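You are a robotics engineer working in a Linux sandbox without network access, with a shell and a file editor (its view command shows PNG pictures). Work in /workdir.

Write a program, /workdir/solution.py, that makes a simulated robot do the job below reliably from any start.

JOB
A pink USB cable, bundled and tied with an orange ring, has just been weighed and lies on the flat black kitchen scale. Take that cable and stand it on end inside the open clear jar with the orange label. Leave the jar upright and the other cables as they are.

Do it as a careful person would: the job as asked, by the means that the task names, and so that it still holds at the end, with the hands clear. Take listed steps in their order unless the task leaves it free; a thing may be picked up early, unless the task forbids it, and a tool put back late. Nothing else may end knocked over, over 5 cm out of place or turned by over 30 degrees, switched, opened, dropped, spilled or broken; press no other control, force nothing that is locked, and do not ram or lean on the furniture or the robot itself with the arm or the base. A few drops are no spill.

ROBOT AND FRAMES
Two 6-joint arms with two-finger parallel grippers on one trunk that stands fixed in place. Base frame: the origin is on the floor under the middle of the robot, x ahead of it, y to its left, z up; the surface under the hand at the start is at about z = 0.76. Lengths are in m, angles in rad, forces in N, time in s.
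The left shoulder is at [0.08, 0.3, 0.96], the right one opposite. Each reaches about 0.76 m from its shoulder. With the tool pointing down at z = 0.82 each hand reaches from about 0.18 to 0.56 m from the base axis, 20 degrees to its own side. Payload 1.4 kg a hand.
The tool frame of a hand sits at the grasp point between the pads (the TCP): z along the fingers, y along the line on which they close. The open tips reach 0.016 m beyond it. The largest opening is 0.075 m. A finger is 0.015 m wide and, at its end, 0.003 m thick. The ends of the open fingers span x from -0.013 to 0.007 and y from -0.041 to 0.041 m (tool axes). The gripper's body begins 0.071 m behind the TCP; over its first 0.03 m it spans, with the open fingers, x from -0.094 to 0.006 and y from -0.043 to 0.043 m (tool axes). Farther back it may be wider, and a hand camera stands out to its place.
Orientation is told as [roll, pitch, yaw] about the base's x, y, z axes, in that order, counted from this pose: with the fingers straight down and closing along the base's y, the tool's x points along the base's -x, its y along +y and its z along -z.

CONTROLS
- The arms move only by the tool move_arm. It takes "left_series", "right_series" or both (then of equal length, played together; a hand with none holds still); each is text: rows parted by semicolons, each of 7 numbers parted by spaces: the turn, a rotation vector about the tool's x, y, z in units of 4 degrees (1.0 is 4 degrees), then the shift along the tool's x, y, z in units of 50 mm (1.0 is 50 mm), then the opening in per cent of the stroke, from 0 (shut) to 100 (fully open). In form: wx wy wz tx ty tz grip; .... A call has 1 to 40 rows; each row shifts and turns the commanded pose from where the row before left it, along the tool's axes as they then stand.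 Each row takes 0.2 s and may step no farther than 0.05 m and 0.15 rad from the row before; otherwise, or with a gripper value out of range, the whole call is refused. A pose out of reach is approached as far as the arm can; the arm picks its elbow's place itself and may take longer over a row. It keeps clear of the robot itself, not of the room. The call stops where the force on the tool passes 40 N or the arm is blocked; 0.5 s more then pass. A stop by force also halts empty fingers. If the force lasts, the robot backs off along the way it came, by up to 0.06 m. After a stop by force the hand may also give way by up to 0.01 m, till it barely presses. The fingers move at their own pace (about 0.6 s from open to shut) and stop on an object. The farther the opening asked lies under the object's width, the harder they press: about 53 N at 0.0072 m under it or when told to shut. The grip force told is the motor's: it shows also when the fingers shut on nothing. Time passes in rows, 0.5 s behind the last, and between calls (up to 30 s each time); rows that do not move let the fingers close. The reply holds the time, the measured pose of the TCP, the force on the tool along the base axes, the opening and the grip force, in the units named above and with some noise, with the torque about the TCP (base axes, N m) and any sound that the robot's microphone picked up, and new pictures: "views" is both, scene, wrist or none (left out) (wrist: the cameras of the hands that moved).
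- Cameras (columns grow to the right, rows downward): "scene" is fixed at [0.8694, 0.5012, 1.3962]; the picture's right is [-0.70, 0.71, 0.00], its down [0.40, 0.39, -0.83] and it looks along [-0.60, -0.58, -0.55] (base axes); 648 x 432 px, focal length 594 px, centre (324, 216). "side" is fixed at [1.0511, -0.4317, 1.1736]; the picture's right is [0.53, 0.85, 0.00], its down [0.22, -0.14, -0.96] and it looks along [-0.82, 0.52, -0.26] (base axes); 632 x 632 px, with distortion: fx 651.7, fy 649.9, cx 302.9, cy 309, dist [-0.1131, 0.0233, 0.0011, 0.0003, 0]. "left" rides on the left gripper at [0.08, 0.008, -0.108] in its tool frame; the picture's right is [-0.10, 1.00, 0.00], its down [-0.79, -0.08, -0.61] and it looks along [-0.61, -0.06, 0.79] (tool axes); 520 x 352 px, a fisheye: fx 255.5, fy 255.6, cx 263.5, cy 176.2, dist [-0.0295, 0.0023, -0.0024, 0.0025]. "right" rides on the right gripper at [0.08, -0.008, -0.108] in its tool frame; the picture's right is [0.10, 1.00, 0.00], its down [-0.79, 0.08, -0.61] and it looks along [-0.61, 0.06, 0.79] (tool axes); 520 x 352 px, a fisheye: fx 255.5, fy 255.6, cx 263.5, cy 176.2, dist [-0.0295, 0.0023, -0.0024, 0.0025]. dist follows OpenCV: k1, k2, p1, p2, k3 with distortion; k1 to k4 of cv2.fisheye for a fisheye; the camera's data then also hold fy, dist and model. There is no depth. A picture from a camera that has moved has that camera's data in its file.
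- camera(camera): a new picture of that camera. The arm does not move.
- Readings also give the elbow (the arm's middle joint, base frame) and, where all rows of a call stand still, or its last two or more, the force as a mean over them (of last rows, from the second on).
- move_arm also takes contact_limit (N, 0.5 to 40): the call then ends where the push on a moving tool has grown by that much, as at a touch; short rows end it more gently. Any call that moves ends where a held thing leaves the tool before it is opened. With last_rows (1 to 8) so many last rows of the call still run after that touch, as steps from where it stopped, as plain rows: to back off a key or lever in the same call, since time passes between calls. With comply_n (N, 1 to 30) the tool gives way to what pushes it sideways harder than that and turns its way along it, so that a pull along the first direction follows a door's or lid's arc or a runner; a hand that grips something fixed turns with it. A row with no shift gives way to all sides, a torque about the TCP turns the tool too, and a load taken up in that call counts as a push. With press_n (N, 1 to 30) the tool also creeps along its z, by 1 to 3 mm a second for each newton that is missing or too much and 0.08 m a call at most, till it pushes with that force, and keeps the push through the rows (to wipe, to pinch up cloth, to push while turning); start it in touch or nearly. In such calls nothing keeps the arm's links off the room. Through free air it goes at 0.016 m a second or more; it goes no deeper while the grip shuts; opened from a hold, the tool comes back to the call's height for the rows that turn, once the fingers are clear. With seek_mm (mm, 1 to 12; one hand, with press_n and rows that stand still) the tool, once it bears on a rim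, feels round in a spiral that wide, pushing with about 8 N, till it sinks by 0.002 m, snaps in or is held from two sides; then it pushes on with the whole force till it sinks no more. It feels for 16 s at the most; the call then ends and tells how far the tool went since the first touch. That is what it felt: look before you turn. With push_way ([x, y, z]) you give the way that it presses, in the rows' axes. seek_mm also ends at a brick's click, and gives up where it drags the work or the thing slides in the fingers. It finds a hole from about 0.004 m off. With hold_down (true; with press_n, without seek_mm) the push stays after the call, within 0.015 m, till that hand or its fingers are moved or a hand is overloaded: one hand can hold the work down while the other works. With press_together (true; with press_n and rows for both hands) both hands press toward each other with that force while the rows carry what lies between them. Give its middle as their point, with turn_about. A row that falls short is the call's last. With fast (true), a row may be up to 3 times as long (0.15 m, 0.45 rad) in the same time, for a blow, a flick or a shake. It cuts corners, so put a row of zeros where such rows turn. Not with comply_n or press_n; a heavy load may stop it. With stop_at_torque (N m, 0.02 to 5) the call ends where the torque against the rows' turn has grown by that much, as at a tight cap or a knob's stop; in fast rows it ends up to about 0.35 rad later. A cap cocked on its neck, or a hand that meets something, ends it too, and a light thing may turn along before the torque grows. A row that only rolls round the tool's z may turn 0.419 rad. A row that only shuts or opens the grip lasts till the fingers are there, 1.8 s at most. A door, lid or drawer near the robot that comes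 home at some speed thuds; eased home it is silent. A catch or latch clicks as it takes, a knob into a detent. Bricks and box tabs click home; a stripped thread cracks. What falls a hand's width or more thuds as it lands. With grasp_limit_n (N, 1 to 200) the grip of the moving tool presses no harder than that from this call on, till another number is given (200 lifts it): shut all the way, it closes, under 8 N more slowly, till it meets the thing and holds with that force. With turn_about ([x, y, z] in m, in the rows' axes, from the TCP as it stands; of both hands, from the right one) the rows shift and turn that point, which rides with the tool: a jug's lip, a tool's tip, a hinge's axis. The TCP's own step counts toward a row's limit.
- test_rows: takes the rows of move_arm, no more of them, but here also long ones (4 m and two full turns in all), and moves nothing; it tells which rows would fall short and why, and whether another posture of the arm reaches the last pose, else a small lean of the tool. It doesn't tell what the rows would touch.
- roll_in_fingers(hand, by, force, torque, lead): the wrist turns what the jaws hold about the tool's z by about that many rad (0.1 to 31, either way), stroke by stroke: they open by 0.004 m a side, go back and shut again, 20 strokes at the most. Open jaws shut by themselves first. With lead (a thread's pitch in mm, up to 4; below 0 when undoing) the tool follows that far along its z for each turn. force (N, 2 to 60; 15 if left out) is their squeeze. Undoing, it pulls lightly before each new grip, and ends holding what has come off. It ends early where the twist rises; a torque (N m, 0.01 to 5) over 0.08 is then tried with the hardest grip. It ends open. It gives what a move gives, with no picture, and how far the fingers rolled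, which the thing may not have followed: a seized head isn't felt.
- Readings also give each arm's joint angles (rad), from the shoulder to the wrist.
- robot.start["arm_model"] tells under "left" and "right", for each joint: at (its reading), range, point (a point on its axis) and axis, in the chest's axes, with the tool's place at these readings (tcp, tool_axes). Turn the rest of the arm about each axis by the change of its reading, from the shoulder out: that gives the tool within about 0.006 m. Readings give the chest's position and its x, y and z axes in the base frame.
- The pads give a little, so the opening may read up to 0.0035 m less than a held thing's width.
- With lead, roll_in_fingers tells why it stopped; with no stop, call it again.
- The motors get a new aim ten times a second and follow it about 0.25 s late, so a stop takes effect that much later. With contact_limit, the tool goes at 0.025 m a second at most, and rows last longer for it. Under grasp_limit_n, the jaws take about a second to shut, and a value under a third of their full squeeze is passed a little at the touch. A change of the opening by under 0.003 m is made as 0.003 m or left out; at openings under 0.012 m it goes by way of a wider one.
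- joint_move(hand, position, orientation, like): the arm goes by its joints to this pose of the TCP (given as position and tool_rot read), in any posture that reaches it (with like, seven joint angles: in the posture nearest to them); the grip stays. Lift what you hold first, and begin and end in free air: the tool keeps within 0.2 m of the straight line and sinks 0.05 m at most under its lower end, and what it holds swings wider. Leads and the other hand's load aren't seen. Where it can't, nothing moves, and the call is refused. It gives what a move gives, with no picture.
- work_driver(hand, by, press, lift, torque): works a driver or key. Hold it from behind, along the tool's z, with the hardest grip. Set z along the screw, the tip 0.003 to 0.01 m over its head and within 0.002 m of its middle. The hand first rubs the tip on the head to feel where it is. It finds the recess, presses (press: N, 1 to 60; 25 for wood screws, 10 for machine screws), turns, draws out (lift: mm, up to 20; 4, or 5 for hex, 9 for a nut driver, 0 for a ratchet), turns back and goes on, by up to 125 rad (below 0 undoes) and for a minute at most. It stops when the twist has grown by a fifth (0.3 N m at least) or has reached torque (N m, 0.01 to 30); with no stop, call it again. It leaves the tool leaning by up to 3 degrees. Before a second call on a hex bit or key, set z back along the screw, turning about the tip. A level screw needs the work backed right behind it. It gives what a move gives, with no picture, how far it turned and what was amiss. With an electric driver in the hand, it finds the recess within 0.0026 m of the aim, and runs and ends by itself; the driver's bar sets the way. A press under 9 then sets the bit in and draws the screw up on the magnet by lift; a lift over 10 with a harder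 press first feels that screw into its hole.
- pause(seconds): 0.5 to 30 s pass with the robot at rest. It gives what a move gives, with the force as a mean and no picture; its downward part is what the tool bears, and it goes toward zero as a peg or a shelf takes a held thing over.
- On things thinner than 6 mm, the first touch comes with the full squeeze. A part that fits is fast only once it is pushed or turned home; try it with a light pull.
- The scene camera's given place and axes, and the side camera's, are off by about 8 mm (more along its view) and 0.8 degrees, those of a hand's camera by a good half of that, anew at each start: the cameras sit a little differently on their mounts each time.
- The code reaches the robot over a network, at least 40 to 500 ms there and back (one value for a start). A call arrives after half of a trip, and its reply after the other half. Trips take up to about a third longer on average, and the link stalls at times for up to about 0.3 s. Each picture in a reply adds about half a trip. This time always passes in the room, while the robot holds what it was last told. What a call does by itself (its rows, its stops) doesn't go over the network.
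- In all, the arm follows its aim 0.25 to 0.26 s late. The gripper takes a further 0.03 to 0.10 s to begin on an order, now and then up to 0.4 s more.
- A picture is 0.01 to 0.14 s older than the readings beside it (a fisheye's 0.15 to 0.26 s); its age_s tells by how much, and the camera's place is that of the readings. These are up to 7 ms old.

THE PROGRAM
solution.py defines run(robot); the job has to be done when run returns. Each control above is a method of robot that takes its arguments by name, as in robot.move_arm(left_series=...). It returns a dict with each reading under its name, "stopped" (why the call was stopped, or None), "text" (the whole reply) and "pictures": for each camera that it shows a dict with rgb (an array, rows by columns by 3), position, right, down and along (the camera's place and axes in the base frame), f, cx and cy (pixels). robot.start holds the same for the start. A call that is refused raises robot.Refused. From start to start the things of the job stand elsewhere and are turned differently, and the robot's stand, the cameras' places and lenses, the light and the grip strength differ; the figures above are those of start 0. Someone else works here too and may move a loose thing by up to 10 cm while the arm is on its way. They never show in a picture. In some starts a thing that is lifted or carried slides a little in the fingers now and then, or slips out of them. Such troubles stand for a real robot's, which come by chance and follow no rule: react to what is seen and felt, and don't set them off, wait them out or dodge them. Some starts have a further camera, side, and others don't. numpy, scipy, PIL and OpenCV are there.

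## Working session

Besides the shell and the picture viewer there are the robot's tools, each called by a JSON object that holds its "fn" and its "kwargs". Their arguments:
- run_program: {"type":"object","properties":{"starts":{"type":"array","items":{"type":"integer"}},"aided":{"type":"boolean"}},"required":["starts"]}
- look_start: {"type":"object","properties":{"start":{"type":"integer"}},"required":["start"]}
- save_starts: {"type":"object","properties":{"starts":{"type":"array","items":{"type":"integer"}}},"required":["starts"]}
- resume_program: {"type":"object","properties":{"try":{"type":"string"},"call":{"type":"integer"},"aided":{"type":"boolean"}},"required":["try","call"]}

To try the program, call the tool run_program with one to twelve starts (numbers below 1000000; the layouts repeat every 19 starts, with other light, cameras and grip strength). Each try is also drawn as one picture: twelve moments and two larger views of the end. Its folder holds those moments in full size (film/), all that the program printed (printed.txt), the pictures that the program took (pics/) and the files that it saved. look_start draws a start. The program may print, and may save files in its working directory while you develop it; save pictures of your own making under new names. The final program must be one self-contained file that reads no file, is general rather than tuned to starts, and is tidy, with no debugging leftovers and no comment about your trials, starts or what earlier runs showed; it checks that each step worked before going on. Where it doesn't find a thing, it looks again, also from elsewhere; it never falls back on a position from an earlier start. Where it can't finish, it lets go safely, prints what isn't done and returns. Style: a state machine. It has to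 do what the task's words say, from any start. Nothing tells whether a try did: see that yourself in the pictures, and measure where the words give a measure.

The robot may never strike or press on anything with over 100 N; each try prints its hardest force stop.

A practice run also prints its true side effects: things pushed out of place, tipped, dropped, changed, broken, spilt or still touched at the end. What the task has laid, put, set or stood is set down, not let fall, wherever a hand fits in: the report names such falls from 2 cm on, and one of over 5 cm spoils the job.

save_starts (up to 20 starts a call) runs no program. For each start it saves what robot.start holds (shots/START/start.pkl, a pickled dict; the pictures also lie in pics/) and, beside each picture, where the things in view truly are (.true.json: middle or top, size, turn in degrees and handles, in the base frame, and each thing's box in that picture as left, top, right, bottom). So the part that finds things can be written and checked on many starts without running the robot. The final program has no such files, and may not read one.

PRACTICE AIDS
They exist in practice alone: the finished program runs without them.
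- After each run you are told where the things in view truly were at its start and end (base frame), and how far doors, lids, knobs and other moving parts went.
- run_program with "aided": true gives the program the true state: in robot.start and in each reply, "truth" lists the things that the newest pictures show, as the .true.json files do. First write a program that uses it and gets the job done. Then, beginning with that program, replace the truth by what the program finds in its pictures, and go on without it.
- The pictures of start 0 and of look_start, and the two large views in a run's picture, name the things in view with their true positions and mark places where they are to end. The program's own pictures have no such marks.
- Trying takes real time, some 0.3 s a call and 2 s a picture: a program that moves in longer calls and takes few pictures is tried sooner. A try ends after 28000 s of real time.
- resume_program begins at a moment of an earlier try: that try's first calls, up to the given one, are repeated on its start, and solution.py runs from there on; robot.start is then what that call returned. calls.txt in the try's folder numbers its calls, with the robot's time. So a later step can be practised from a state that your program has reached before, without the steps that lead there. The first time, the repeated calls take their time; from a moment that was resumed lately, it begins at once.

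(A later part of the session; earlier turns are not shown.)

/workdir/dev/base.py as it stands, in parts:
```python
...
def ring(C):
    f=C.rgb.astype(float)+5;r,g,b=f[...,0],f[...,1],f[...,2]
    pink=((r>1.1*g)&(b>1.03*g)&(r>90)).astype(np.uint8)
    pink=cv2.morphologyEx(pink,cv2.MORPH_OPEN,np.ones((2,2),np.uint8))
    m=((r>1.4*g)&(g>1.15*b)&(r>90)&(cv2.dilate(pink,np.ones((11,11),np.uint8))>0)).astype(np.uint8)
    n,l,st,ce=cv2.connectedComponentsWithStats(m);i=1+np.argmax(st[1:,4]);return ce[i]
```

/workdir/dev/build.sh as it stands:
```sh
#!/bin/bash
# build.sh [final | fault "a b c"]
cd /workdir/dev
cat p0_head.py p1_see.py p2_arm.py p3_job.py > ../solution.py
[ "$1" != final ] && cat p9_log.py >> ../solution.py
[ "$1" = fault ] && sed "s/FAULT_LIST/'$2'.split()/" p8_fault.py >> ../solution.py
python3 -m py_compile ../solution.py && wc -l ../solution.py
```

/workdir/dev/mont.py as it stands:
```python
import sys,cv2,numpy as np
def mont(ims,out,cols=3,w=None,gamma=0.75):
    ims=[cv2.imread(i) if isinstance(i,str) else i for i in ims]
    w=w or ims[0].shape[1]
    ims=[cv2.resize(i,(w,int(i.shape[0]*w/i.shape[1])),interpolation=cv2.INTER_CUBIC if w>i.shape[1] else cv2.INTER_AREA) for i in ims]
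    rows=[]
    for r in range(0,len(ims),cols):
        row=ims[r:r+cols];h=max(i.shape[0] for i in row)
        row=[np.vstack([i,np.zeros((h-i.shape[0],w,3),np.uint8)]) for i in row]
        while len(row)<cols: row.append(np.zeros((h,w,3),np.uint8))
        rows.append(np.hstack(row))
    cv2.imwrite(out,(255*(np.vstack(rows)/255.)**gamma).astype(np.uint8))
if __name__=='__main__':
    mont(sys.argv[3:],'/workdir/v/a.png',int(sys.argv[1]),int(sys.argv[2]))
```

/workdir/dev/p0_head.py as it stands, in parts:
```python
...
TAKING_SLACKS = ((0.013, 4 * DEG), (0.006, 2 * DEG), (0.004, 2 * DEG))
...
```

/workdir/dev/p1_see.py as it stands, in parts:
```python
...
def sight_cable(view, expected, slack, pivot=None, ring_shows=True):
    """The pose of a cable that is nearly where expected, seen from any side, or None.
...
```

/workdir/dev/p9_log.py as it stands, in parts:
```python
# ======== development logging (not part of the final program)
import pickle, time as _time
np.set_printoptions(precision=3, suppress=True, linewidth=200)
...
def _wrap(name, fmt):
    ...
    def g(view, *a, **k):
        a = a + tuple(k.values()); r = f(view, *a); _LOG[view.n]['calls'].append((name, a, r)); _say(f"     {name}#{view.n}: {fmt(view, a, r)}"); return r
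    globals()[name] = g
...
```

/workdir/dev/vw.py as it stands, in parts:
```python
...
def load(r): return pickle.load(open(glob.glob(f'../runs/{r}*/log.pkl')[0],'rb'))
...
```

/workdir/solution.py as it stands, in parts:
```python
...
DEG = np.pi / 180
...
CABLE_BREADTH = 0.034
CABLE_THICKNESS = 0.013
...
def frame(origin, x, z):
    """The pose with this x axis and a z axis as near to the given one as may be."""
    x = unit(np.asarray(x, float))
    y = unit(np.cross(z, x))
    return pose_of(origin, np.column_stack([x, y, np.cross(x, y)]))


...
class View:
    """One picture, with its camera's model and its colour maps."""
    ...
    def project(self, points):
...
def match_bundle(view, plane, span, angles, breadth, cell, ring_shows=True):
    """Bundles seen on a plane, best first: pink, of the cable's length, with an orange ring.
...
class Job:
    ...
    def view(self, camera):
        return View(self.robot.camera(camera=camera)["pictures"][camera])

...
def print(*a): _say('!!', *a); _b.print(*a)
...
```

View /workdir/v/a.png

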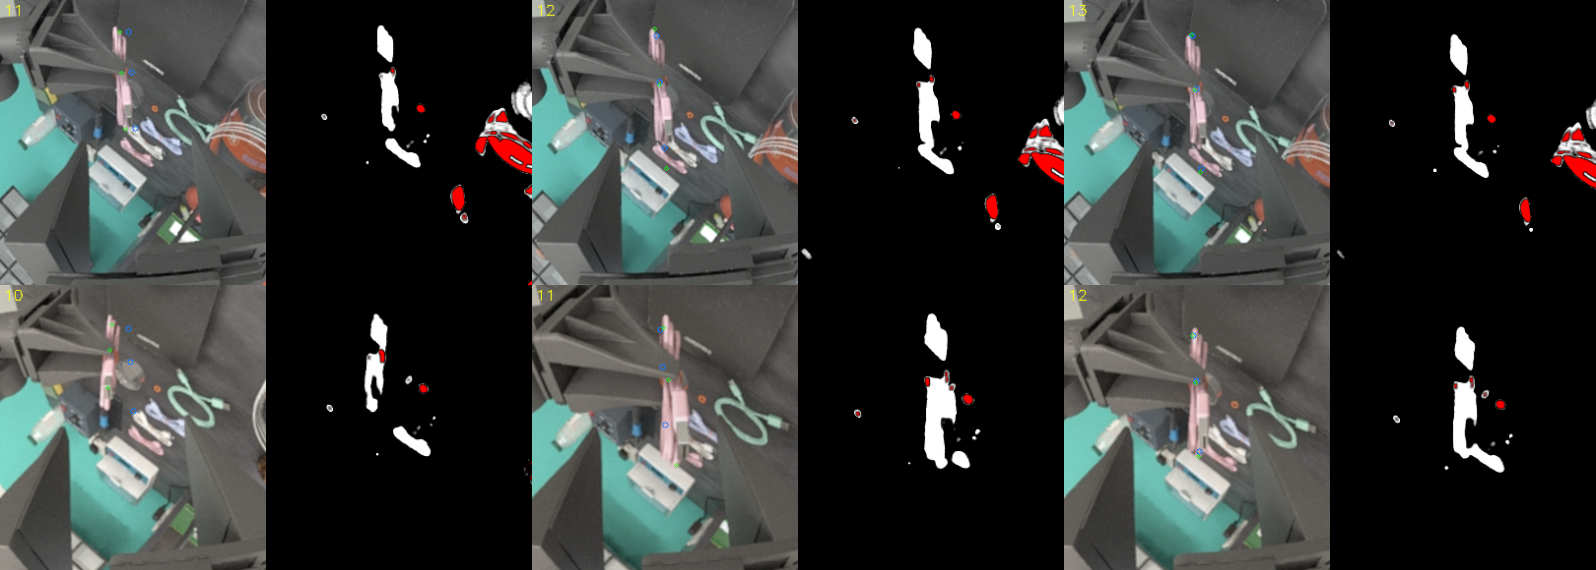

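```bash
cd /workdir/dev && cat > d1.py <<'EOF'
from vw import *
import sys
L=load(sys.argv[1])
for n in map(int,sys.argv[2:]):
    e=L[n];V=View(e['pic'])
    for name,a,r in e['calls']:
        if name=='sight_cable':
            print(n,a[1:],a[0][:3,3],None if r is None else r[:3,3])
            expected=a[0];view=V
            plane = frame(expected[:3, 3], expected[:3, 0], view.position - expected[:3, 3])
            section = plane[:3, 1:3].T @ expected[:3, 1:3] * [CABLE_BREADTH, CABLE_THICKNESS]
            breadth, depth = np.linalg.norm(section, axis=1)
            b = match_bundle(view, plane, (0.045, 0.045), np.arange(-24, 25, 4) * DEG, breadth, 0.001, True)[0]
            print('  breadth',breadth,depth,b.score,'ring px',V.project(b.ring[None]),'ends px',V.project(b.ends).ravel(),np.linalg.norm(b.ends-b.ring,axis=1))
EOF
python3 d1.py 017_start312000 10 11 12; python3 d1.py 017_start925556 11 12 13; grep -n "TAKING_SLACKS\|fit.cost" ../runs/017_start312000/solution.py ../solution.py 2>/dev/null; ls ../runs/017_start312000
```

```text
10 ((0.013, 0.06981317007977318), True) [ 0.497 -0.089  0.922] [ 0.518 -0.132  0.906]
  breadth 0.01309907394472725 0.03396195315040886 0.8782179951667786 ring px [[242.097  67.954]] ends px [246.009  33.071 238.366 105.893] [0.069 0.051]
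11 ((0.006, 0.03490658503988659), True) [ 0.518 -0.132  0.906] [ 0.485 -0.104  0.935]
  breadth 0.013086261693869004 0.0339668920403321 0.4237409234046936 ring px [[272.575  90.235]] ends px [270.643  49.447 276.168 185.861] [0.059 0.082]
12 ((0.004, 0.03490658503988659), True) [ 0.485 -0.104  0.935] [ 0.484 -0.102  0.938]
  breadth 0.013109535947441348 0.03395791612043858 0.5314529538154602 ring px [[266.429  96.21 ]] ends px [266.865  42.316 265.651 176.02 ] [0.073 0.064]
11 ((0.013, 0.06981317007977318), True) [ 0.519 -0.11   0.922] [ 0.52  -0.116  0.929]
  breadth 0.01306266956032132 0.0339759718618593 0.6203077435493469 ring px [[252.566  71.868]] ends px [249.386  25.201 256.835 132.474] [0.07  0.062]
12 ((0.006, 0.03490658503988659), True) [ 0.52  -0.116  0.929] [ 0.493 -0.102  0.95 ]
  breadth 0.013096929332362695 0.0339627802463682 0.589499294757843 ring px [[258.794  80.342]] ends px [254.7    27.959 265.794 172.517] [0.068 0.078]
13 ((0.004, 0.03490658503988659), True) [ 0.493 -0.102  0.95 ] [ 0.49  -0.1    0.954]
  breadth 0.013047459420179491 0.033981815764887714 0.5607439279556274 ring px [[262.16   85.929]] ends px [258.777  34.559 267.769 175.993] [0.056 0.066]
../runs/017_start312000/solution.py:71:TAKING_SLACKS = ((0.013, 4 * DEG), (0.006, 2 * DEG), (0.004, 2 * DEG))
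../runs/017_start312000/solution.py:340:    fit = min((least_squares(misfit, start) for start in starts), key=lambda fit: fit.cost)
../runs/017_start312000/solution.py:341:    return moved(fit.x) if fit.cost < 15 else None
../runs/017_start312000/solution.py:1029:        for standoff, slack in zip(TAKING_STANDOFFS, TAKING_SLACKS):
../solution.py:71:TAKING_SLACKS = ((0.013, 4 * DEG), (0.006, 2 * DEG), (0.004, 2 * DEG))
../solution.py:340:    fit = min((least_squares(misfit, start) for start in starts), key=lambda fit: fit.cost)
../solution.py:341:    return moved(fit.x) if fit.cost < 15 else None
../solution.py:1029:        for standoff, slack in zip(TAKING_STANDOFFS, TAKING_SLACKS):
calls.txt
film
film.png
log.pkl
pics
printed.txt
solution.py
trace.txt
```

```bash
cd /workdir/dev && python3 - <<'EOF'
s=open('p9_log.py').read()
a="        a = a + tuple(k.values()); r = f(view, *a); _LOG"
b="        bound = _inspect.signature(f).bind(view, *a, **k); bound.apply_defaults(); a = bound.args[1:]; r = f(view, *a); _LOG"
assert a in s
s=s.replace(a,b).replace("import pickle, time as _time","import pickle, time as _time, inspect as _inspect")
open('p9_log.py','w').write(s)
EOF
grep -n "_wrap\|k.values\|by_label" p8_fault.py p3_job.py p1_see.py
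cat > d2.py <<'EOF'
"""re-run take-over sightings in sequence with the real arguments"""
from vw import *
import sys
def th(e,n):
    t=e['truth']
    if not t: return None
    t=t['things'] if isinstance(t,dict) else t
    r=[k for k in t if k['name']==n]; return r[0] if r else None
for pre in sys.argv[1:]:
  for f in sorted(glob.glob(f'../runs/{pre}*/log.pkl')):
    L=pickle.load(open(f,'rb'));out=f.split('/')[2]+' ';k=0;cable=None;prev=None
    for n,e in enumerate(L):
        calls=[c for c in e['calls'] if c[0]=='sight_cable']
        if e['state']!='take_over' or not calls: continue
        a=calls[0][1]
        if a[1] not in TAKING_SLACKS: 
            H=np.linalg.inv(e['poses'][e['cam']])@calls[-1][2] if calls[-1][2] is not None else None
            out+=f" | held {None if H is None else np.round(H[:3,3]*1000).astype(int)}";continue
        if a[1]==TAKING_SLACKS[0]: cable=a[0];out+=' ||'
        V=View(e['pic']);r=sight_cable(V,cable,a[1]);flag=''
        if r is None: r=sight_cable(V,cable,a[1],ring_shows=False);flag='h'
        if r is None: out+=f' #{n} None';continue
        T=np.linalg.inv(e['poses'][e['cam']])
        out+=f" #{n}{flag} {np.round(T[:3,:3]@(r[:3,3]-cable[:3,3])*1000).astype(int)}"
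        cable=r;old=calls[-1][2]
        if a[1]==TAKING_SLACKS[-1] and old is not None: out+=f" vs old {np.round(T[:3,:3]@(r[:3,3]-old[:3,3])*1000).astype(int)}"
    print(out)
EOF
python3 d2.py 017
```

```text
p3_job.py:81:        return find_jar(view, np.r_[WORK_MIDDLE, TABLE_Z + JAR_HEIGHT], WORK_SPAN, by_label=True)
p1_see.py:242:def find_jar(view, middle, span, by_label=False):
p1_see.py:251:    if by_label:
017_start312000  || #10 [ 12 -17  16] #11 [ -9   1 -12] #12 [-1 -1 -2] vs old [-10   2  11] | held [21 -3 35]
017_start319971  || #11 [ 2  7 -7] #12 [ 1 -1  1] #13 [ 1 -1  1] vs old [ 6  3 -8] | held [21  4 35]
017_start38018  || #10 [  4 -16 -10] #11 [ 1  0 -1] #12 [ 0  1 -1] vs old [-6 -2 11] | held [15  0 37]
017_start448334  || #12 [ 5 28 -5] #13 [-1  0  1] #14 [ 1 -1  4] vs old [ 10   1 -17] | held [19 -1 33]
017_start581701  || #12 [-10  -6  -7] #13 [1 1 1] #14 [2 0 1] vs old [ 3  0 -3] | held [20  2 33]
017_start661887  || #10 [-5 15 -8] #11 [-4  1  0] #12 [ 2 -2  1] vs old [-2 -2  4] | held [14 -3 36]
017_start777520  || #10 [ 5 -3 -1] #11 [1 1 0] #12 [ 0  0 -4] vs old [-4 -1  8] | held [19  0 37]
017_start809989  || #10 [ 10 -18  -4] #11 [ 0 -1 -1] #12 [ 0  1 -3] vs old [-1  1  3] | held [20  0 36]
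017_start813806  || #11 [  4  -2 -10] #12 [ 1 -2  0] #13 [0 0 1] vs old [-4 -4  8] | held [20 -4 37]
017_start861645  || #10 [ -2 -28  -1] #11 [ 4  0 -2] #12 [1 0 0] vs old [-1  0  1] | held [16 -4 38]
017_start923198  || #11 [-2 21  7] #12 [-2 -1  5] #13 [ 1 -1  1] vs old [  7   2 -12] | held [18  2 36]
017_start925556  || #11 [ 2 -9 -4] #12 [ 0  0 -6] #13 [ 0 -1 -3] vs old [-9 -1 29] || #20 [  5 -10  -2] #21 [2 1 1] #22 [1 0 1] vs old [ 3 -1 -5] | held [17  3 35]
```

```bash
cd /workdir/dev && cat p8_fault.py; for r in 014 015 016; do grep -h "FAULTS *=\|'.split()" $(ls -d ../runs/${r}_*/solution.py | head -1) | head -2; done; python3 an.py 016; python3 -c "
for s in [777520, 319971, 925556, 448334, 861645, 923198, 813806, 661887, 38018, 581701, 312000, 809989]: print(s,s%19,end='; ')"
```

```text
# ======== development only: injected faults
import os as _os, re as _re, builtins as _bi
_FAULTS = FAULT_LIST
def _drop(arm):
    for g in (45, 0): arm.readings.update(arm.robot.move_arm(**{arm.side + '_series': '; '.join([f'0 0 0 0 0 0 {g}'] * 3)}, views='none'))
def _install(robot):
    m = _re.search(r'start(\d+)', _os.getcwd())
    k = int(m.group(1)) if m else int(np.asarray(robot.start['pictures']['scene']['rgb']).sum())
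    fault = dict(x.split(':') for x in _FAULTS).get(str(k), 'none'); rng = np.random.default_rng(k); done = []
    print('FAULT', fault, bool(m))
    global WAIST_TILTS, WAIST_ROLLS
    if fault.startswith('tilt'): WAIST_TILTS = np.array([float(fault[4:])]) * DEG
    if fault.startswith('roll'): WAIST_ROLLS = np.array([-1, 1]) * float(fault[4:]) * DEG
    def once(name):
        if fault == name and not done: done.append(1); return True
    def off():
        a = rng.uniform(0, 2 * np.pi); return 0.1 * np.array([np.cos(a), np.sin(a), 0])
    def wrap(cls, name, before=None, after=None):
        f = getattr(cls, name)
        def g(self, *a, **kw):
            if before: before(self, *a)
            r = f(self, *a, **kw)
            if after: after(self, *a)
            return r
        setattr(cls, name, g)
    def b_reach(j):
        if once('cable_off'): j.cable = nudged(j.cable @ turn(z=rng.uniform(-0.6, 0.6)), off())
        if fault == 'no_side': j.fixed_cameras = ['scene']
    def b_present(j):
        if once('drop_lift'): _drop(j.active)
        if once('slide_waist'): j.active.held = j.active.held @ shift(rng.choice([-0.012, 0.012])) @ turn(y=rng.choice([-0.3, 0.3]))
    def b_take(j):
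        if once('drop_meet'): _drop(j.active)
        if once('fresh_waist'): j.setbacks = 3; raise Setback('injected')
    def b_carry(j):
        if once('drop_taken'): _drop(j.active)
        if once('fresh_end'): j.setbacks = 3; raise Setback('injected')
        if once('slide_end'): j.active.held = turn(y=rng.choice([-0.25, 0.25])) @ j.active.held @ shift(rng.choice([-0.012, 0.012]))
        if fault == 'give_up': j.setbacks = 99; raise Setback('injected')
        if once('drop_way'):
            a = j.active; j.swing(a, nudged(a.pose, (-0.02, rng.uniform(0.05, 0.1), 0.01))); _drop(a)
        if once('drop_left'):
            a = j.active; j.swing(a, nudged(pitched(0.0, rng.uniform(-0.3, 0.9)), (0.42, j.jar[1, 3] + 0.19, 0.89))); _drop(a)
        if once('jar_off'):
            j.jar = nudged(j.jar, off()); j.follow_jar = lambda: None
    def b_lower(j):
        if once('drop_over'): _drop(j.active)
        if once('jar_late'): j.jar = nudged(j.jar, 0.5 * off())
    def b_grasp(j):
        if once('cable_late'): j.cable = nudged(j.cable, 0.35 * off())
    for n, b in dict(reach=b_reach, present=b_present, take_over=b_take, carry=b_carry, lower=b_lower, grasp=b_grasp).items(): wrap(Job, n, b)
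_run0 = run
def run(robot):
    _install(robot); _run0(robot)
for _n in 'survey reach grasp present take_over carry lower release verify recover lay_back finish'.split(): _state(_n)
for _n in 'glide sweep feel_down grip'.split(): _move(_n)
for _n in 'survey reach grasp present take_over carry lower release verify recover lay_back finish'.split(): _state(_n)
for _n in 'glide sweep feel_down grip'.split(): _move(_n)
for _n in 'survey reach grasp present take_over carry lower release verify recover lay_back finish'.split(): _state(_n)
for _n in 'glide sweep feel_down grip'.split(): _move(_n)
016_start34 cmove [-24  16   0] jmove [-1  0] gaps 0.0207 0.0126 0.0189 0.0123 moved 5,17,10,1,3,3,27,0,2,3,0,1 held [19 -2 37] 23d jar>=0.48 lc [[1.07], [1.06]] sh [0.01, 0.96] FAULT drop_way True; CARRY: the cable has slipped out of the left hand
016_start37 cmove [-131   84  -18] jmove [0 0] gaps 0.0202 0.0126 0.0 0.0 0.0 0.0 0.0 0.0 0.0 0.0 0.0 0.0 moved 3,19,1,1,3 jar>=0.77 lc [[1.07], [1.05], [1.06], [1.04], [1.06], [1.06], [1.06], [1.05], [1.06], [1.05], [1.06]] sh [0.02] FAULT drop_way True; CARRY: the cable has slipped out of the left hand; GRASP: the fingers did not shut on the cable's waist; GRASP: the fingers did not shut on the cable's waist; GRASP: the fingers did not shut on the cable's waist; GRASP: the fingers did not shut on the cable's waist; GRASP: the fingers did not shut on the cable's waist; GRASP: the fingers did not shut on the cable's waist; GRASP: the fingers did not shut on the cable's waist; GRASP: the fingers did not shut on the cable's waist; GRASP: the fingers did not shut on the cable's waist; GRASP: the fingers did not shut on the cable's waist; Not done: the cable is not seen standing in the jar.
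016_start61 cmove [-120  172  -18] jmove [0 0] gaps 0.0209 0.0125 0.0195 0.0125 moved 7,6,2,1,4,4,3,2,1,2,1,1 held [22 -1 32] 34d jar>=0.51 lc [[1.07], [1.04]] sh [0.04, 0.97] FAULT drop_way True; CARRY: the cable has slipped out of the left hand
016_start62 cmove [43 29  0] jmove [-1  0] gaps 0.0226 0.0124 0.0216 0.0124 moved 2,17,4,1,4,4,19,3,3,2,1,1 held [18  4 37] 24d jar>=0.59 lc [[1.07], [1.01]] sh [0.04, 0.97] FAULT drop_taken True; CARRY: the cable has slipped out of the left hand
016_start63 cmove [-23  46   0] jmove [-1  0] gaps 0.0206 0.0199 0.0123 moved 2,None,None,0,12,2,1,7,1,1 held [19  8 36] 26d jar>=0.61 lc [[1.06], [1.06]] sh [0.79] FAULT drop_meet True; TAKE_OVER: the taking hand does not see the cable
016_start64 cmove [ 60 155 -18] jmove [0 0] gaps 0.0198 0.0124 0.0205 0.0124 moved 6,21,9,9,3,2,40,18,8,2,1,0 held [16  1 41] 21d jar>=0.47 lc [[1.07], [1.06]] sh [0.22, 0.97] FAULT drop_taken True; CARRY: the cable has slipped out of the left hand
016_start66 cmove [-8  7 12] jmove [-1  0] gaps 0.0228 0.0126 0.0138 moved 2,None,None,2,19,1,0,2,1,1 held [15  0 38] 20d jar>=0.48 lc [[1.07], [0.87]] sh [0.66] FAULT drop_meet True; TAKE_OVER: the taking hand does not see the cable
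016_start68 cmove [-15  -6   0] jmove [0 0] gaps 0.0216 0.0209 0.0126 moved 4,14,3,2,3,2,0 held [19  5 37] 25d jar>=0.52 lc [[1.06], [1.06]] sh [0.89] FAULT drop_lift True; PRESENT: the cable has slipped out of the right hand
777520 2; 319971 11; 925556 9; 448334 10; 861645 14; 923198 7; 813806 17; 661887 3; 38018 18; 581701 16; 312000 1; 809989 0; 
```

```bash
cd /workdir/dev && ./build.sh fault "66:drop_meet 63:drop_meet 64:drop_taken 50:slide_waist 51:slide_waist 52:tilt-18 53:tilt-28 54:tilt20"
```

```text
1256 ../solution.py
```

{"fn": "run_program", "kwargs": {"starts": [925556,312000,448334,923198,66,63,64,50,51,52,53,54], "aided": true}}

```text
start 925556: the program ran to its end; ended at 115 s after 77 calls; force stops 0; side effects: none; picture: runs/018_start925556/film.png
truly, at the start (base frame, m): pink tied USB cable middle [0.567, -0.149, 0.785], turned -90.0 degrees; clear cable jar middle [0.562, 0.04, 0.828], turned 65.0 degrees; kitchen scale tare button middle [0.464, -0.205, 0.779], slid to -0.0 (shut 0.0, open 0.002); kitchen scale middle [0.55, -0.15, 0.769], turned -90.0 degrees; copper wool tip cleaner middle [0.72, 0.143, 0.776], turned -90.0 degrees; green small USB plug middle [0.687, -0.084, 0.764], turned -122.0 degrees; holder jaw middle [0.754, 0.218, 0.776], slid to -0.0 (shut 0.0, open 0.03); circuit board holder middle [0.755, 0.217, 0.769], turned -112.0 degrees; rosin dish middle [0.761, 0.273, 0.763], turned -90.0 degrees; glass dipping dish middle [0.75, -0.185, 0.77], turned -90.0 degrees; soldering iron cord middle [0.795, -0.319, 0.768]; loose orange rubber ring middle [0.757, -0.125, 0.761]; copper wire spool middle [0.809, 0.364, 0.775], turned -90.0 degrees; green untied USB cable middle [0.739, -0.05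, 0.764]
truly, at the end (base frame, m): pink tied USB cable middle [0.581, 0.032, 0.821], turned 152.0 degrees; clear cable jar middle [0.562, 0.04, 0.828], turned 65.0 degrees; kitchen scale tare button middle [0.464, -0.205, 0.779], slid to -0.0 (shut 0.0, open 0.002); kitchen scale middle [0.55, -0.15, 0.769], turned -90.0 degrees
truly, parts that move: kitchen scale tare button slides from 0 (shut) to 2 (open) mm: -0 at the start, -0 to -0 on the way, -0 at the end; holder jaw slides from 0 (shut) to 30 (open) mm: -0 at the start, -0 to -0 on the way, -0 at the end
FAULT none True
Done: the cable stands in the jar.

start 312000: the program ran to its end; ended at 101 s after 71 calls; force stops 0; side effects: none; picture: runs/018_start312000/film.png
truly, at the start (base frame, m): pink tied USB cable middle [0.517, -0.149, 0.785], turned -90.0 degrees; clear cable jar middle [0.464, 0.081, 0.828], turned -144.0 degrees; kitchen scale tare button middle [0.414, -0.205, 0.779], slid to -0.0 (shut 0.0, open 0.002); kitchen scale middle [0.5, -0.15, 0.769], turned -90.0 degrees; copper wool tip cleaner middle [0.67, 0.143, 0.776], turned -90.0 degrees; holder jaw middle [0.704, 0.218, 0.776], slid to -0.0 (shut 0.0, open 0.03); rosin dish middle [0.711, 0.273, 0.763], turned -90.0 degrees; circuit board holder middle [0.705, 0.217, 0.769], turned -112.0 degrees; glass dipping dish middle [0.7, -0.185, 0.77], turned -90.0 degrees; green small USB plug middle [0.637, -0.084, 0.764], turned -122.0 degrees; soldering iron cord middle [0.745, -0.319, 0.768]; loose orange rubber ring middle [0.707, -0.125, 0.761]; copper wire spool middle [0.759, 0.364, 0.775], turned -90.0 degrees; green wide USB plug middle [0.641, -0.005, 0.763], turned 114.0 degrees; green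 untied USB cable middle [0.689, -0.05, 0.764]; paste pot lid middle [0.801, 0.266, 0.784], turned -90.0 degrees
truly, at the end (base frame, m): pink tied USB cable middle [0.478, 0.079, 0.821], turned 154.0 degrees; clear cable jar middle [0.461, 0.086, 0.828], turned -141.0 degrees; kitchen scale tare button middle [0.414, -0.205, 0.779], slid to -0.0 (shut 0.0, open 0.002); kitchen scale middle [0.5, -0.15, 0.769], turned -90.0 degrees; copper wool tip cleaner middle [0.67, 0.143, 0.776], turned -90.0 degrees; holder jaw middle [0.704, 0.218, 0.776], slid to -0.0 (shut 0.0, open 0.03); green small USB plug middle [0.637, -0.084, 0.764], turned -122.0 degrees; circuit board holder middle [0.705, 0.217, 0.769], turned -112.0 degrees; glass dipping dish middle [0.7, -0.185, 0.77], turned -90.0 degrees; rosin dish middle [0.711, 0.273, 0.763], turned -90.0 degrees
truly, parts that move: kitchen scale tare button slides from 0 (shut) to 2 (open) mm: -0 at the start, -0 to -0 on the way, -0 at the end; holder jaw slides from 0 (shut) to 30 (open) mm: -0 at the start, -0 to -0 on the way, -0 at the end
FAULT none True
Done: the cable stands in the jar.

start 448334: the program ran to its end; ended at 130 s after 76 calls; force stops 0; side effects: none; picture: runs/018_start448334/film.png
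truly, at the start (base frame, m): pink tied USB cable middle [0.567, -0.149, 0.785], turned -90.0 degrees; clear cable jar middle [0.527, 0.22, 0.828], turned -173.0 degrees; kitchen scale tare button middle [0.464, -0.205, 0.779], slid to -0.0 (shut 0.0, open 0.002); kitchen scale middle [0.55, -0.15, 0.769], turned -90.0 degrees; copper wool tip cleaner middle [0.72, 0.143, 0.776], turned -90.0 degrees; holder jaw middle [0.754, 0.218, 0.776], slid to -0.0 (shut 0.0, open 0.03); green small USB plug middle [0.687, -0.084, 0.764], turned -122.0 degrees; circuit board holder middle [0.755, 0.217, 0.769], turned -112.0 degrees; rosin dish middle [0.761, 0.273, 0.763], turned -90.0 degrees; glass dipping dish middle [0.75, -0.185, 0.77], turned -90.0 degrees; soldering iron cord middle [0.795, -0.319, 0.768]; copper wire spool middle [0.809, 0.364, 0.775], turned -90.0 degrees; green wide USB plug middle [0.691, -0.005, 0.763], turned 114.0 degrees; green untied USB cable middle [0.739, -0.05, 0.764]
truly, at the end (base frame, m): pink tied USB cable middle [0.545, 0.215, 0.821], turned 171.0 degrees; clear cable jar middle [0.527, 0.22, 0.828], turned -173.0 degrees; kitchen scale tare button middle [0.464, -0.205, 0.779], slid to -0.0 (shut 0.0, open 0.002); kitchen scale middle [0.55, -0.15, 0.769], turned -90.0 degrees
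truly, parts that move: kitchen scale tare button slides from 0 (shut) to 2 (open) mm: -0 at the start, -0 to -0 on the way, -0 at the end; holder jaw slides from 0 (shut) to 30 (open) mm: -0 at the start, -0 to -0 on the way, -0 at the end; lamp shade turns from -25 (shut) to 35 (open) degrees: -0 at the start, -0 to -0 on the way, -0 at the end
FAULT none True
Done: the cable stands in the jar.

start 923198: the program ran to its end; ended at 112 s after 74 calls; force stops 0; side effects: none; picture: runs/018_start923198/film.png
truly, at the start (base frame, m): pink tied USB cable middle [0.517, -0.199, 0.785], turned -90.0 degrees; clear cable jar middle [0.429, 0.026, 0.828], turned 82.0 degrees; kitchen scale tare button middle [0.414, -0.255, 0.779], slid to -0.0 (shut 0.0, open 0.002); kitchen scale middle [0.5, -0.2, 0.769], turned -90.0 degrees; green small USB plug middle [0.637, -0.134, 0.764], turned -122.0 degrees; glass dipping dish middle [0.7, -0.235, 0.77], turned -90.0 degrees; rosin dish middle [0.711, 0.223, 0.763], turned -90.0 degrees; holder jaw middle [0.704, 0.168, 0.776], slid to -0.0 (shut 0.0, open 0.03); loose orange rubber ring middle [0.707, -0.175, 0.761]; circuit board holder middle [0.705, 0.167, 0.769], turned -112.0 degrees; copper wool tip cleaner middle [0.67, 0.093, 0.776], turned -90.0 degrees; green wide USB plug middle [0.641, -0.055, 0.763], turned 114.0 degrees; soldering iron cord middle [0.745, -0.369, 0.768]; green untied USB cable middle [0.689, -0.1, 0.764]; copper wire spool middle [0.759, 0.314, 0.775], turned -90.0 degrees; blue small USB plug middle [0.754, -0.175, 0.764], turned -112.0 degrees
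truly, at the end (base frame, m): pink tied USB cable middle [0.444, 0.016, 0.821], turned 143.0 degrees; clear cable jar middle [0.429, 0.026, 0.828], turned 82.0 degrees; kitchen scale tare button middle [0.414, -0.255, 0.779], slid to -0.0 (shut 0.0, open 0.002); kitchen scale middle [0.5, -0.2, 0.769], turned -90.0 degrees; green small USB plug middle [0.637, -0.134, 0.764], turned -122.0 degrees; glass dipping dish middle [0.7, -0.235, 0.77], turned -90.0 degrees; green wide USB plug middle [0.641, -0.055, 0.763], turned 114.0 degrees; loose orange rubber ring middle [0.707, -0.175, 0.761]; holder jaw middle [0.704, 0.168, 0.776], slid to -0.0 (shut 0.0, open 0.03); copper wool tip cleaner middle [0.67, 0.093, 0.776], turned -90.0 degrees; rosin dish middle [0.711, 0.223, 0.763], turned -90.0 degrees; circuit board holder middle [0.705, 0.167, 0.769], turned -112.0 degrees
truly, parts that move: kitchen scale tare button slides from 0 (shut) to 2 (open) mm: -0 at the start, -0 to -0 on the way, -0 at the end; holder jaw slides from 0 (shut) to 30 (open) mm: -0 at the start, -0 to -0 on the way, -0 at the end
FAULT none True
Done: the cable stands in the jar.

start 66: the program ran to its end; ended at 164 s after 102 calls; force stops 0; side effects: none; picture: runs/018_start66/film.png
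truly, at the start (base frame, m): pink tied USB cable middle [0.567, -0.149, 0.785], turned -90.0 degrees; clear cable jar middle [0.562, 0.04, 0.828], turned 65.0 degrees; kitchen scale tare button middle [0.464, -0.205, 0.779], slid to -0.0 (shut 0.0, open 0.002); kitchen scale middle [0.55, -0.15, 0.769], turned -90.0 degrees; copper wool tip cleaner middle [0.72, 0.143, 0.776], turned -90.0 degrees; green small USB plug middle [0.687, -0.084, 0.764], turned -122.0 degrees; holder jaw middle [0.754, 0.218, 0.776], slid to -0.0 (shut 0.0, open 0.03); circuit board holder middle [0.755, 0.217, 0.769], turned -112.0 degrees; rosin dish middle [0.761, 0.273, 0.763], turned -90.0 degrees; glass dipping dish middle [0.75, -0.185, 0.77], turned -90.0 degrees; soldering iron cord middle [0.795, -0.319, 0.768]; loose orange rubber ring middle [0.757, -0.125, 0.761]; green wide USB plug middle [0.691, -0.005, 0.763], turned 114.0 degrees; copper wire spool middle [0.809, 0.364, 0.775], turned -90.0 degrees; green untied USB cable middle [0.739, -0.05, 0.764]
truly, at the end (base frame, m): pink tied USB cable middle [0.549, -0.028, 0.776], turned -40.0 degrees; clear cable jar middle [0.565, 0.049, 0.828], turned 68.0 degrees; kitchen scale tare button middle [0.464, -0.205, 0.779], slid to -0.0 (shut 0.0, open 0.002); kitchen scale middle [0.55, -0.15, 0.769], turned -90.0 degrees
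truly, parts that move: kitchen scale tare button slides from 0 (shut) to 2 (open) mm: -0 at the start, -0 to -0 on the way, -0 at the end; holder jaw slides from 0 (shut) to 30 (open) mm: -0 at the start, -0 to -0 on the way, -0 at the end
FAULT drop_meet True
TAKE_OVER: the taking hand does not see the cable
REACH: no hand can get at the cable
REACH: no hand can get at the cable
REACH: no hand can get at the cable
REACH: no hand can get at the cable
REACH: no hand can get at the cable
REACH: no hand can get at the cable
REACH: no hand can get at the cable
REACH: no hand can get at the cable
REACH: no hand can get at the cable
REACH: no hand can get at the cable
Not done: the cable is not seen standing in the jar.

start 63: the program ran to its end; ended at 160 s after 110 calls; force stops 0; side effects: none; picture: runs/018_start63/film.png
truly, at the start (base frame, m): pink tied USB cable middle [0.517, -0.149, 0.785], turned -90.0 degrees; clear cable jar middle [0.529, 0.198, 0.828], turned -89.0 degrees; kitchen scale tare button middle [0.414, -0.205, 0.779], slid to -0.0 (shut 0.0, open 0.002); kitchen scale middle [0.5, -0.15, 0.769], turned -90.0 degrees; copper wool tip cleaner middle [0.67, 0.143, 0.776], turned -90.0 degrees; holder jaw middle [0.704, 0.218, 0.776], slid to -0.0 (shut 0.0, open 0.03); rosin dish middle [0.711, 0.273, 0.763], turned -90.0 degrees; circuit board holder middle [0.705, 0.217, 0.769], turned -112.0 degrees; glass dipping dish middle [0.7, -0.185, 0.77], turned -90.0 degrees; green small USB plug middle [0.637, -0.084, 0.764], turned -122.0 degrees; soldering iron cord middle [0.745, -0.319, 0.768]; copper wire spool middle [0.759, 0.364, 0.775], turned -90.0 degrees; green wide USB plug middle [0.641, -0.005, 0.763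], turned 114.0 degrees; green untied USB cable middle [0.689, -0.05, 0.764]; blue small USB plug middle [0.754, -0.125, 0.764], turned -112.0 degrees; paste pot lid middle [0.801, 0.266, 0.784], turned -90.0 degrees
truly, at the end (base frame, m): pink tied USB cable middle [0.512, 0.205, 0.82], turned 169.0 degrees; clear cable jar middle [0.528, 0.198, 0.828], turned -89.0 degrees; kitchen scale tare button middle [0.414, -0.205, 0.779], slid to -0.0 (shut 0.0, open 0.002); kitchen scale middle [0.5, -0.15, 0.769], turned -90.0 degrees; copper wool tip cleaner middle [0.67, 0.143, 0.776], turned -90.0 degrees; circuit board holder middle [0.705, 0.217, 0.769], turned -112.0 degrees; green small USB plug middle [0.637, -0.084, 0.764], turned -122.0 degrees; rosin dish middle [0.711, 0.273, 0.763], turned -90.0 degrees; glass dipping dish middle [0.7, -0.185, 0.77], turned -90.0 degrees
truly, parts that move: kitchen scale tare button slides from 0 (shut) to 2 (open) mm: -0 at the start, -0 to -0 on the way, -0 at the end; holder jaw slides from 0 (shut) to 30 (open) mm: -0 at the start, -0 to -0 on the way, -0 at the end; lamp shade turns from -25 (shut) to 35 (open) degrees: -0 at the start, -0 to -0 on the way, -0 at the end
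FAULT drop_meet True
TAKE_OVER: the taking hand does not see the cable
Done: the cable stands in the jar.

start 64: the program ran to its end; ended at 195 s after 138 calls; force stops 0; side effects: jar tipped; jar was pushed out of place; picture: runs/018_start64/film.png
truly, at the start (base frame, m): pink tied USB cable middle [0.517, -0.199, 0.785], turned -90.0 degrees; clear cable jar middle [0.429, 0.026, 0.828], turned 82.0 degrees; kitchen scale tare button middle [0.414, -0.255, 0.779], slid to -0.0 (shut 0.0, open 0.002); kitchen scale middle [0.5, -0.2, 0.769], turned -90.0 degrees; green small USB plug middle [0.637, -0.134, 0.764], turned -122.0 degrees; glass dipping dish middle [0.7, -0.235, 0.77], turned -90.0 degrees; rosin dish middle [0.711, 0.223, 0.763], turned -90.0 degrees; holder jaw middle [0.704, 0.168, 0.776], slid to -0.0 (shut 0.0, open 0.03); loose orange rubber ring middle [0.707, -0.175, 0.761]; circuit board holder middle [0.705, 0.167, 0.769], turned -112.0 degrees; copper wool tip cleaner middle [0.67, 0.093, 0.776], turned -90.0 degrees; green wide USB plug middle [0.641, -0.055, 0.763], turned 114.0 degrees; soldering iron cord middle [0.745, -0.369, 0.768]; green untied USB cable middle [0.689, -0.1, 0.764]; copper wire spool middle [0.759, 0.314, 0.775], turned -90.0 degrees; blue small USB plug middle [0.754, -0.175, 0.764], turned -112.0 degrees
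truly, at the end (base frame, m): pink tied USB cable middle [0.545, -0.011, 0.779], turned -91.0 degrees; clear cable jar middle [0.387, 0.022, 0.811], turned 48.0 degrees; kitchen scale tare button middle [0.414, -0.255, 0.779], slid to -0.0 (shut 0.0, open 0.002); kitchen scale middle [0.5, -0.2, 0.769], turned -90.0 degrees; green small USB plug middle [0.637, -0.134, 0.764], turned -122.0 degrees; glass dipping dish middle [0.7, -0.235, 0.77], turned -90.0 degrees; green wide USB plug middle [0.641, -0.055, 0.763], turned 114.0 degrees; holder jaw middle [0.704, 0.168, 0.776], slid to -0.0 (shut 0.0, open 0.03); copper wool tip cleaner middle [0.67, 0.093, 0.776], turned -90.0 degrees; loose orange rubber ring middle [0.707, -0.175, 0.761]; rosin dish middle [0.711, 0.223, 0.763], turned -90.0 degrees; circuit board holder middle [0.705, 0.167, 0.769], turned -112.0 degrees
truly, parts that move: kitchen scale tare button slides from 0 (shut) to 2 (open) mm: -0 at the start, -0 to -0 on the way, -0 at the end; holder jaw slides from 0 (shut) to 30 (open) mm: -0 at the start, -0 to -0 on the way, -0 at the end
FAULT drop_taken True
CARRY: the cable has slipped out of the left hand
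CARRY: the hand's camera does not show the jar
The cable or the jar is not to be seen.
Not done: the cable is not seen standing in the jar.

start 50: the program ran to its end; ended at 140 s after 83 calls; force stops 0; side effects: none; picture: runs/018_start50/film.png
truly, at the start (base frame, m): pink tied USB cable middle [0.517, -0.149, 0.785], turned -90.0 degrees; clear cable jar middle [0.526, 0.123, 0.828], turned 156.0 degrees; kitchen scale tare button middle [0.414, -0.205, 0.779], slid to -0.0 (shut 0.0, open 0.002); kitchen scale middle [0.5, -0.15, 0.769], turned -90.0 degrees; copper wool tip cleaner middle [0.67, 0.143, 0.776], turned -90.0 degrees; holder jaw middle [0.704, 0.218, 0.776], slid to -0.0 (shut 0.0, open 0.03); circuit board holder middle [0.705, 0.217, 0.769], turned -112.0 degrees; rosin dish middle [0.711, 0.273, 0.763], turned -90.0 degrees; glass dipping dish middle [0.7, -0.185, 0.77], turned -90.0 degrees; green small USB plug middle [0.637, -0.084, 0.764], turned -122.0 degrees; soldering iron cord middle [0.745, -0.319, 0.768]; loose orange rubber ring middle [0.707, -0.125, 0.761]; copper wire spool middle [0.759, 0.364, 0.775], turned -90.0 degrees; green wide USB plug middle [0.641, -0.005, 0.763], turned 114.0 degrees; green untied USB cable middle [0.689, -0.05, 0.764]; blue small USB plug middle [0.754, -0.125, 0.764], turned -112.0 degrees
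truly, at the end (base frame, m): pink tied USB cable middle [0.545, 0.117, 0.821], turned 164.0 degrees; clear cable jar middle [0.526, 0.123, 0.828], turned 156.0 degrees; kitchen scale tare button middle [0.414, -0.205, 0.779], slid to -0.0 (shut 0.0, open 0.002); kitchen scale middle [0.5, -0.15, 0.769], turned -90.0 degrees; green small USB plug middle [0.637, -0.084, 0.764], turned -122.0 degrees; copper wool tip cleaner middle [0.67, 0.143, 0.776], turned -90.0 degrees; glass dipping dish middle [0.7, -0.185, 0.77], turned -90.0 degrees; holder jaw middle [0.704, 0.218, 0.776], slid to -0.0 (shut 0.0, open 0.03); circuit board holder middle [0.705, 0.217, 0.769], turned -112.0 degrees; rosin dish middle [0.711, 0.273, 0.763], turned -90.0 degrees
truly, parts that move: kitchen scale tare button slides from 0 (shut) to 2 (open) mm: -0 at the start, -0 to -0 on the way, -0 at the end; holder jaw slides from 0 (shut) to 30 (open) mm: -0 at the start, -0 to -0 on the way, -0 at the end; lamp shade turns from -25 (shut) to 35 (open) degrees: -0 at the start, -0 to -0 on the way, -0 at the end
FAULT slide_waist True
Done: the cable stands in the jar.

start 51: the program ran to its end; ended at 104 s after 68 calls; force stops 0; side effects: none; picture: runs/018_start51/film.png
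truly, at the start (base frame, m): pink tied USB cable middle [0.517, -0.099, 0.785], turned -90.0 degrees; clear cable jar middle [0.487, 0.202, 0.828], turned 149.0 degrees; kitchen scale tare button middle [0.414, -0.155, 0.779], slid to -0.0 (shut 0.0, open 0.002); kitchen scale middle [0.5, -0.1, 0.769], turned -90.0 degrees; copper wool tip cleaner middle [0.67, 0.193, 0.776], turned -90.0 degrees; holder jaw middle [0.704, 0.268, 0.776], slid to -0.0 (shut 0.0, open 0.03); circuit board holder middle [0.705, 0.267, 0.769], turned -112.0 degrees; rosin dish middle [0.711, 0.323, 0.763], turned -90.0 degrees; glass dipping dish middle [0.7, -0.135, 0.77], turned -90.0 degrees; soldering iron cord middle [0.745, -0.269, 0.768]; green wide USB plug middle [0.641, 0.045, 0.763], turned 114.0 degrees; green small USB plug middle [0.637, -0.034, 0.764], turned -122.0 degrees; copper wire spool middle [0.759, 0.414, 0.775], turned -90.0 degrees; paste pot lid middle [0.801, 0.316, 0.784], turned -90.0 degrees; green solder spool middle [0.793, 0.26, 0.775], turned -110.0 degrees; green paste pot middle [0.801, 0.316, 0.773], turned -90.0 degrees
truly, at the end (base frame, m): pink tied USB cable middle [0.503, 0.193, 0.821], turned 163.0 degrees; clear cable jar middle [0.487, 0.202, 0.828], turned 149.0 degrees; kitchen scale tare button middle [0.414, -0.155, 0.779], slid to -0.0 (shut 0.0, open 0.002); kitchen scale middle [0.5, -0.1, 0.769], turned -90.0 degrees; copper wool tip cleaner middle [0.67, 0.193, 0.776], turned -90.0 degrees; holder jaw middle [0.704, 0.268, 0.776], slid to -0.0 (shut 0.0, open 0.03); circuit board holder middle [0.705, 0.267, 0.769], turned -112.0 degrees; rosin dish middle [0.711, 0.323, 0.763], turned -90.0 degrees; glass dipping dish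 middle [0.7, -0.135, 0.77], turned -90.0 degrees
truly, parts that move: kitchen scale tare button slides from 0 (shut) to 2 (open) mm: -0 at the start, -0 to -0 on the way, -0 at the end; holder jaw slides from 0 (shut) to 30 (open) mm: -0 at the start, -0 to -0 on the way, -0 at the end; lamp shade turns from -25 (shut) to 35 (open) degrees: -0 at the start, -0 to -0 on the way, -0 at the end
FAULT slide_waist True
Done: the cable stands in the jar.

start 52: the program ran to its end; ended at 105 s after 69 calls; force stops 0; side effects: none; picture: runs/018_start52/film.png
truly, at the start (base frame, m): pink tied USB cable middle [0.567, -0.149, 0.785], turned -90.0 degrees; clear cable jar middle [0.492, 0.204, 0.828], turned -59.0 degrees; kitchen scale tare button middle [0.464, -0.205, 0.779], slid to -0.0 (shut 0.0, open 0.002); kitchen scale middle [0.55, -0.15, 0.769], turned -90.0 degrees; copper wool tip cleaner middle [0.72, 0.143, 0.776], turned -90.0 degrees; green small USB plug middle [0.687, -0.084, 0.764], turned -122.0 degrees; holder jaw middle [0.754, 0.218, 0.776], slid to -0.0 (shut 0.0, open 0.03); circuit board holder middle [0.755, 0.217, 0.769], turned -112.0 degrees; rosin dish middle [0.761, 0.273, 0.763], turned -90.0 degrees; glass dipping dish middle [0.75, -0.185, 0.77], turned -90.0 degrees; soldering iron cord middle [0.795, -0.319, 0.768]; loose orange rubber ring middle [0.757, -0.125, 0.761]; copper wire spool middle [0.809, 0.364, 0.775], turned -90.0 degrees; green wide USB plug middle [0.691, -0.005, 0.763], turned 114.0 degrees; green untied USB cable middle [0.739, -0.05, 0.764]
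truly, at the end (base frame, m): pink tied USB cable middle [0.512, 0.198, 0.821], turned 165.0 degrees; clear cable jar middle [0.492, 0.204, 0.828], turned -59.0 degrees; kitchen scale tare button middle [0.464, -0.205, 0.779], slid to -0.0 (shut 0.0, open 0.002); kitchen scale middle [0.55, -0.15, 0.769], turned -90.0 degrees
truly, parts that move: kitchen scale tare button slides from 0 (shut) to 2 (open) mm: -0 at the start, -0 to -0 on the way, -0 at the end; holder jaw slides from 0 (shut) to 30 (open) mm: -0 at the start, -0 to -0 on the way, -0 at the end; lamp shade turns from -25 (shut) to 35 (open) degrees: -0 at the start, -0 to -0 on the way, -0 at the end
FAULT tilt-18 True
Done: the cable stands in the jar.

start 53: the program ran to its end; ended at 127 s after 79 calls; force stops 0; side effects: none; picture: runs/018_start53/film.png
truly, at the start (base frame, m): pink tied USB cable middle [0.517, -0.149, 0.785], turned -90.0 degrees; clear cable jar middle [0.462, 0.138, 0.828], turned 111.0 degrees; kitchen scale tare button middle [0.414, -0.205, 0.779], slid to -0.0 (shut 0.0, open 0.002); kitchen scale middle [0.5, -0.15, 0.769], turned -90.0 degrees; copper wool tip cleaner middle [0.67, 0.143, 0.776], turned -90.0 degrees; holder jaw middle [0.704, 0.218, 0.776], slid to -0.0 (shut 0.0, open 0.03); circuit board holder middle [0.705, 0.217, 0.769], turned -112.0 degrees; rosin dish middle [0.711, 0.273, 0.763], turned -90.0 degrees; glass dipping dish middle [0.7, -0.185, 0.77], turned -90.0 degrees; green small USB plug middle [0.637, -0.084, 0.764], turned -122.0 degrees; soldering iron cord middle [0.745, -0.319, 0.768]; loose orange rubber ring middle [0.707, -0.125, 0.761]; copper wire spool middle [0.759, 0.364, 0.775], turned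 -90.0 degrees; green wide USB plug middle [0.641, -0.005, 0.763], turned 114.0 degrees; green untied USB cable middle [0.689, -0.05, 0.764]; paste pot lid middle [0.801, 0.266, 0.784], turned -90.0 degrees
truly, at the end (base frame, m): pink tied USB cable middle [0.441, 0.145, 0.82], turned -23.0 degrees; clear cable jar middle [0.448, 0.143, 0.828], turned 110.0 degrees; kitchen scale tare button middle [0.414, -0.205, 0.779], slid to -0.0 (shut 0.0, open 0.002); kitchen scale middle [0.5, -0.15, 0.769], turned -90.0 degrees; copper wool tip cleaner middle [0.67, 0.143, 0.776], turned -90.0 degrees; holder jaw middle [0.704, 0.218, 0.776], slid to -0.0 (shut 0.0, open 0.03); green small USB plug middle [0.637, -0.084, 0.764], turned -122.0 degrees; circuit board holder middle [0.705, 0.217, 0.769], turned -112.0 degrees; glass dipping dish middle [0.7, -0.185, 0.77], turned -90.0 degrees; rosin dish middle [0.711, 0.273, 0.763], turned -90.0 degrees
truly, parts that move: kitchen scale tare button slides from 0 (shut) to 2 (open) mm: -0 at the start, -0 to -0 on the way, -0 at the end; holder jaw slides from 0 (shut) to 30 (open) mm: -0 at the start, -0 to -0 on the way, -0 at the end; lamp shade turns from -25 (shut) to 35 (open) degrees: -0 at the start, -0 to -0 on the way, -0 at the end
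FAULT tilt-28 True
Done: the cable stands in the jar.

start 54: the program ran to its end; ended at 147 s after 78 calls; force stops 0; side effects: none; picture: runs/018_start54/film.png
truly, at the start (base frame, m): pink tied USB cable middle [0.517, -0.149, 0.785], turned -90.0 degrees; clear cable jar middle [0.426, 0.137, 0.828], turned -122.0 degrees; kitchen scale tare button middle [0.414, -0.205, 0.779], slid to -0.0 (shut 0.0, open 0.002); kitchen scale middle [0.5, -0.15, 0.769], turned -90.0 degrees; copper wool tip cleaner middle [0.67, 0.143, 0.776], turned -90.0 degrees; holder jaw middle [0.704, 0.218, 0.776], slid to -0.0 (shut 0.0, open 0.03); circuit board holder middle [0.705, 0.217, 0.769], turned -112.0 degrees; rosin dish middle [0.711, 0.273, 0.763], turned -90.0 degrees; glass dipping dish middle [0.7, -0.185, 0.77], turned -90.0 degrees; green small USB plug middle [0.637, -0.084, 0.764], turned -122.0 degrees; soldering iron cord middle [0.745, -0.319, 0.768]; loose orange rubber ring middle [0.707, -0.125, 0.761]; copper wire spool middle [0.759, 0.364, 0.775], turned -90.0 degrees; green wide USB plug middle [0.641, -0.005, 0.763], turned 114.0 degrees; green untied USB cable middle [0.689, -0.05, 0.764]; paste pot lid middle [0.801, 0.266, 0.784], turned -90.0 degrees
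truly, at the end (base frame, m): pink tied USB cable middle [0.438, 0.131, 0.821], turned 156.0 degrees; clear cable jar middle [0.426, 0.137, 0.828], turned -122.0 degrees; kitchen scale tare button middle [0.414, -0.205, 0.779], slid to -0.0 (shut 0.0, open 0.002); kitchen scale middle [0.5, -0.15, 0.769], turned -90.0 degrees; copper wool tip cleaner middle [0.67, 0.143, 0.776], turned -90.0 degrees; green small USB plug middle [0.637, -0.084, 0.764], turned -122.0 degrees; holder jaw middle [0.704, 0.218, 0.776], slid to -0.0 (shut 0.0, open 0.03); glass dipping dish middle [0.7, -0.185, 0.77], turned -90.0 degrees; circuit board holder middle [0.705, 0.217, 0.769], turned -112.0 degrees; rosin dish middle [0.711, 0.273, 0.763], turned -90.0 degrees
truly, parts that move: kitchen scale tare button slides from 0 (shut) to 2 (open) mm: -0 at the start, -0 to -0 on the way, -0 at the end; holder jaw slides from 0 (shut) to 30 (open) mm: -0 at the start, -0 to -0 on the way, -0 at the end
FAULT tilt20 True
Done: the cable stands in the jar.
```

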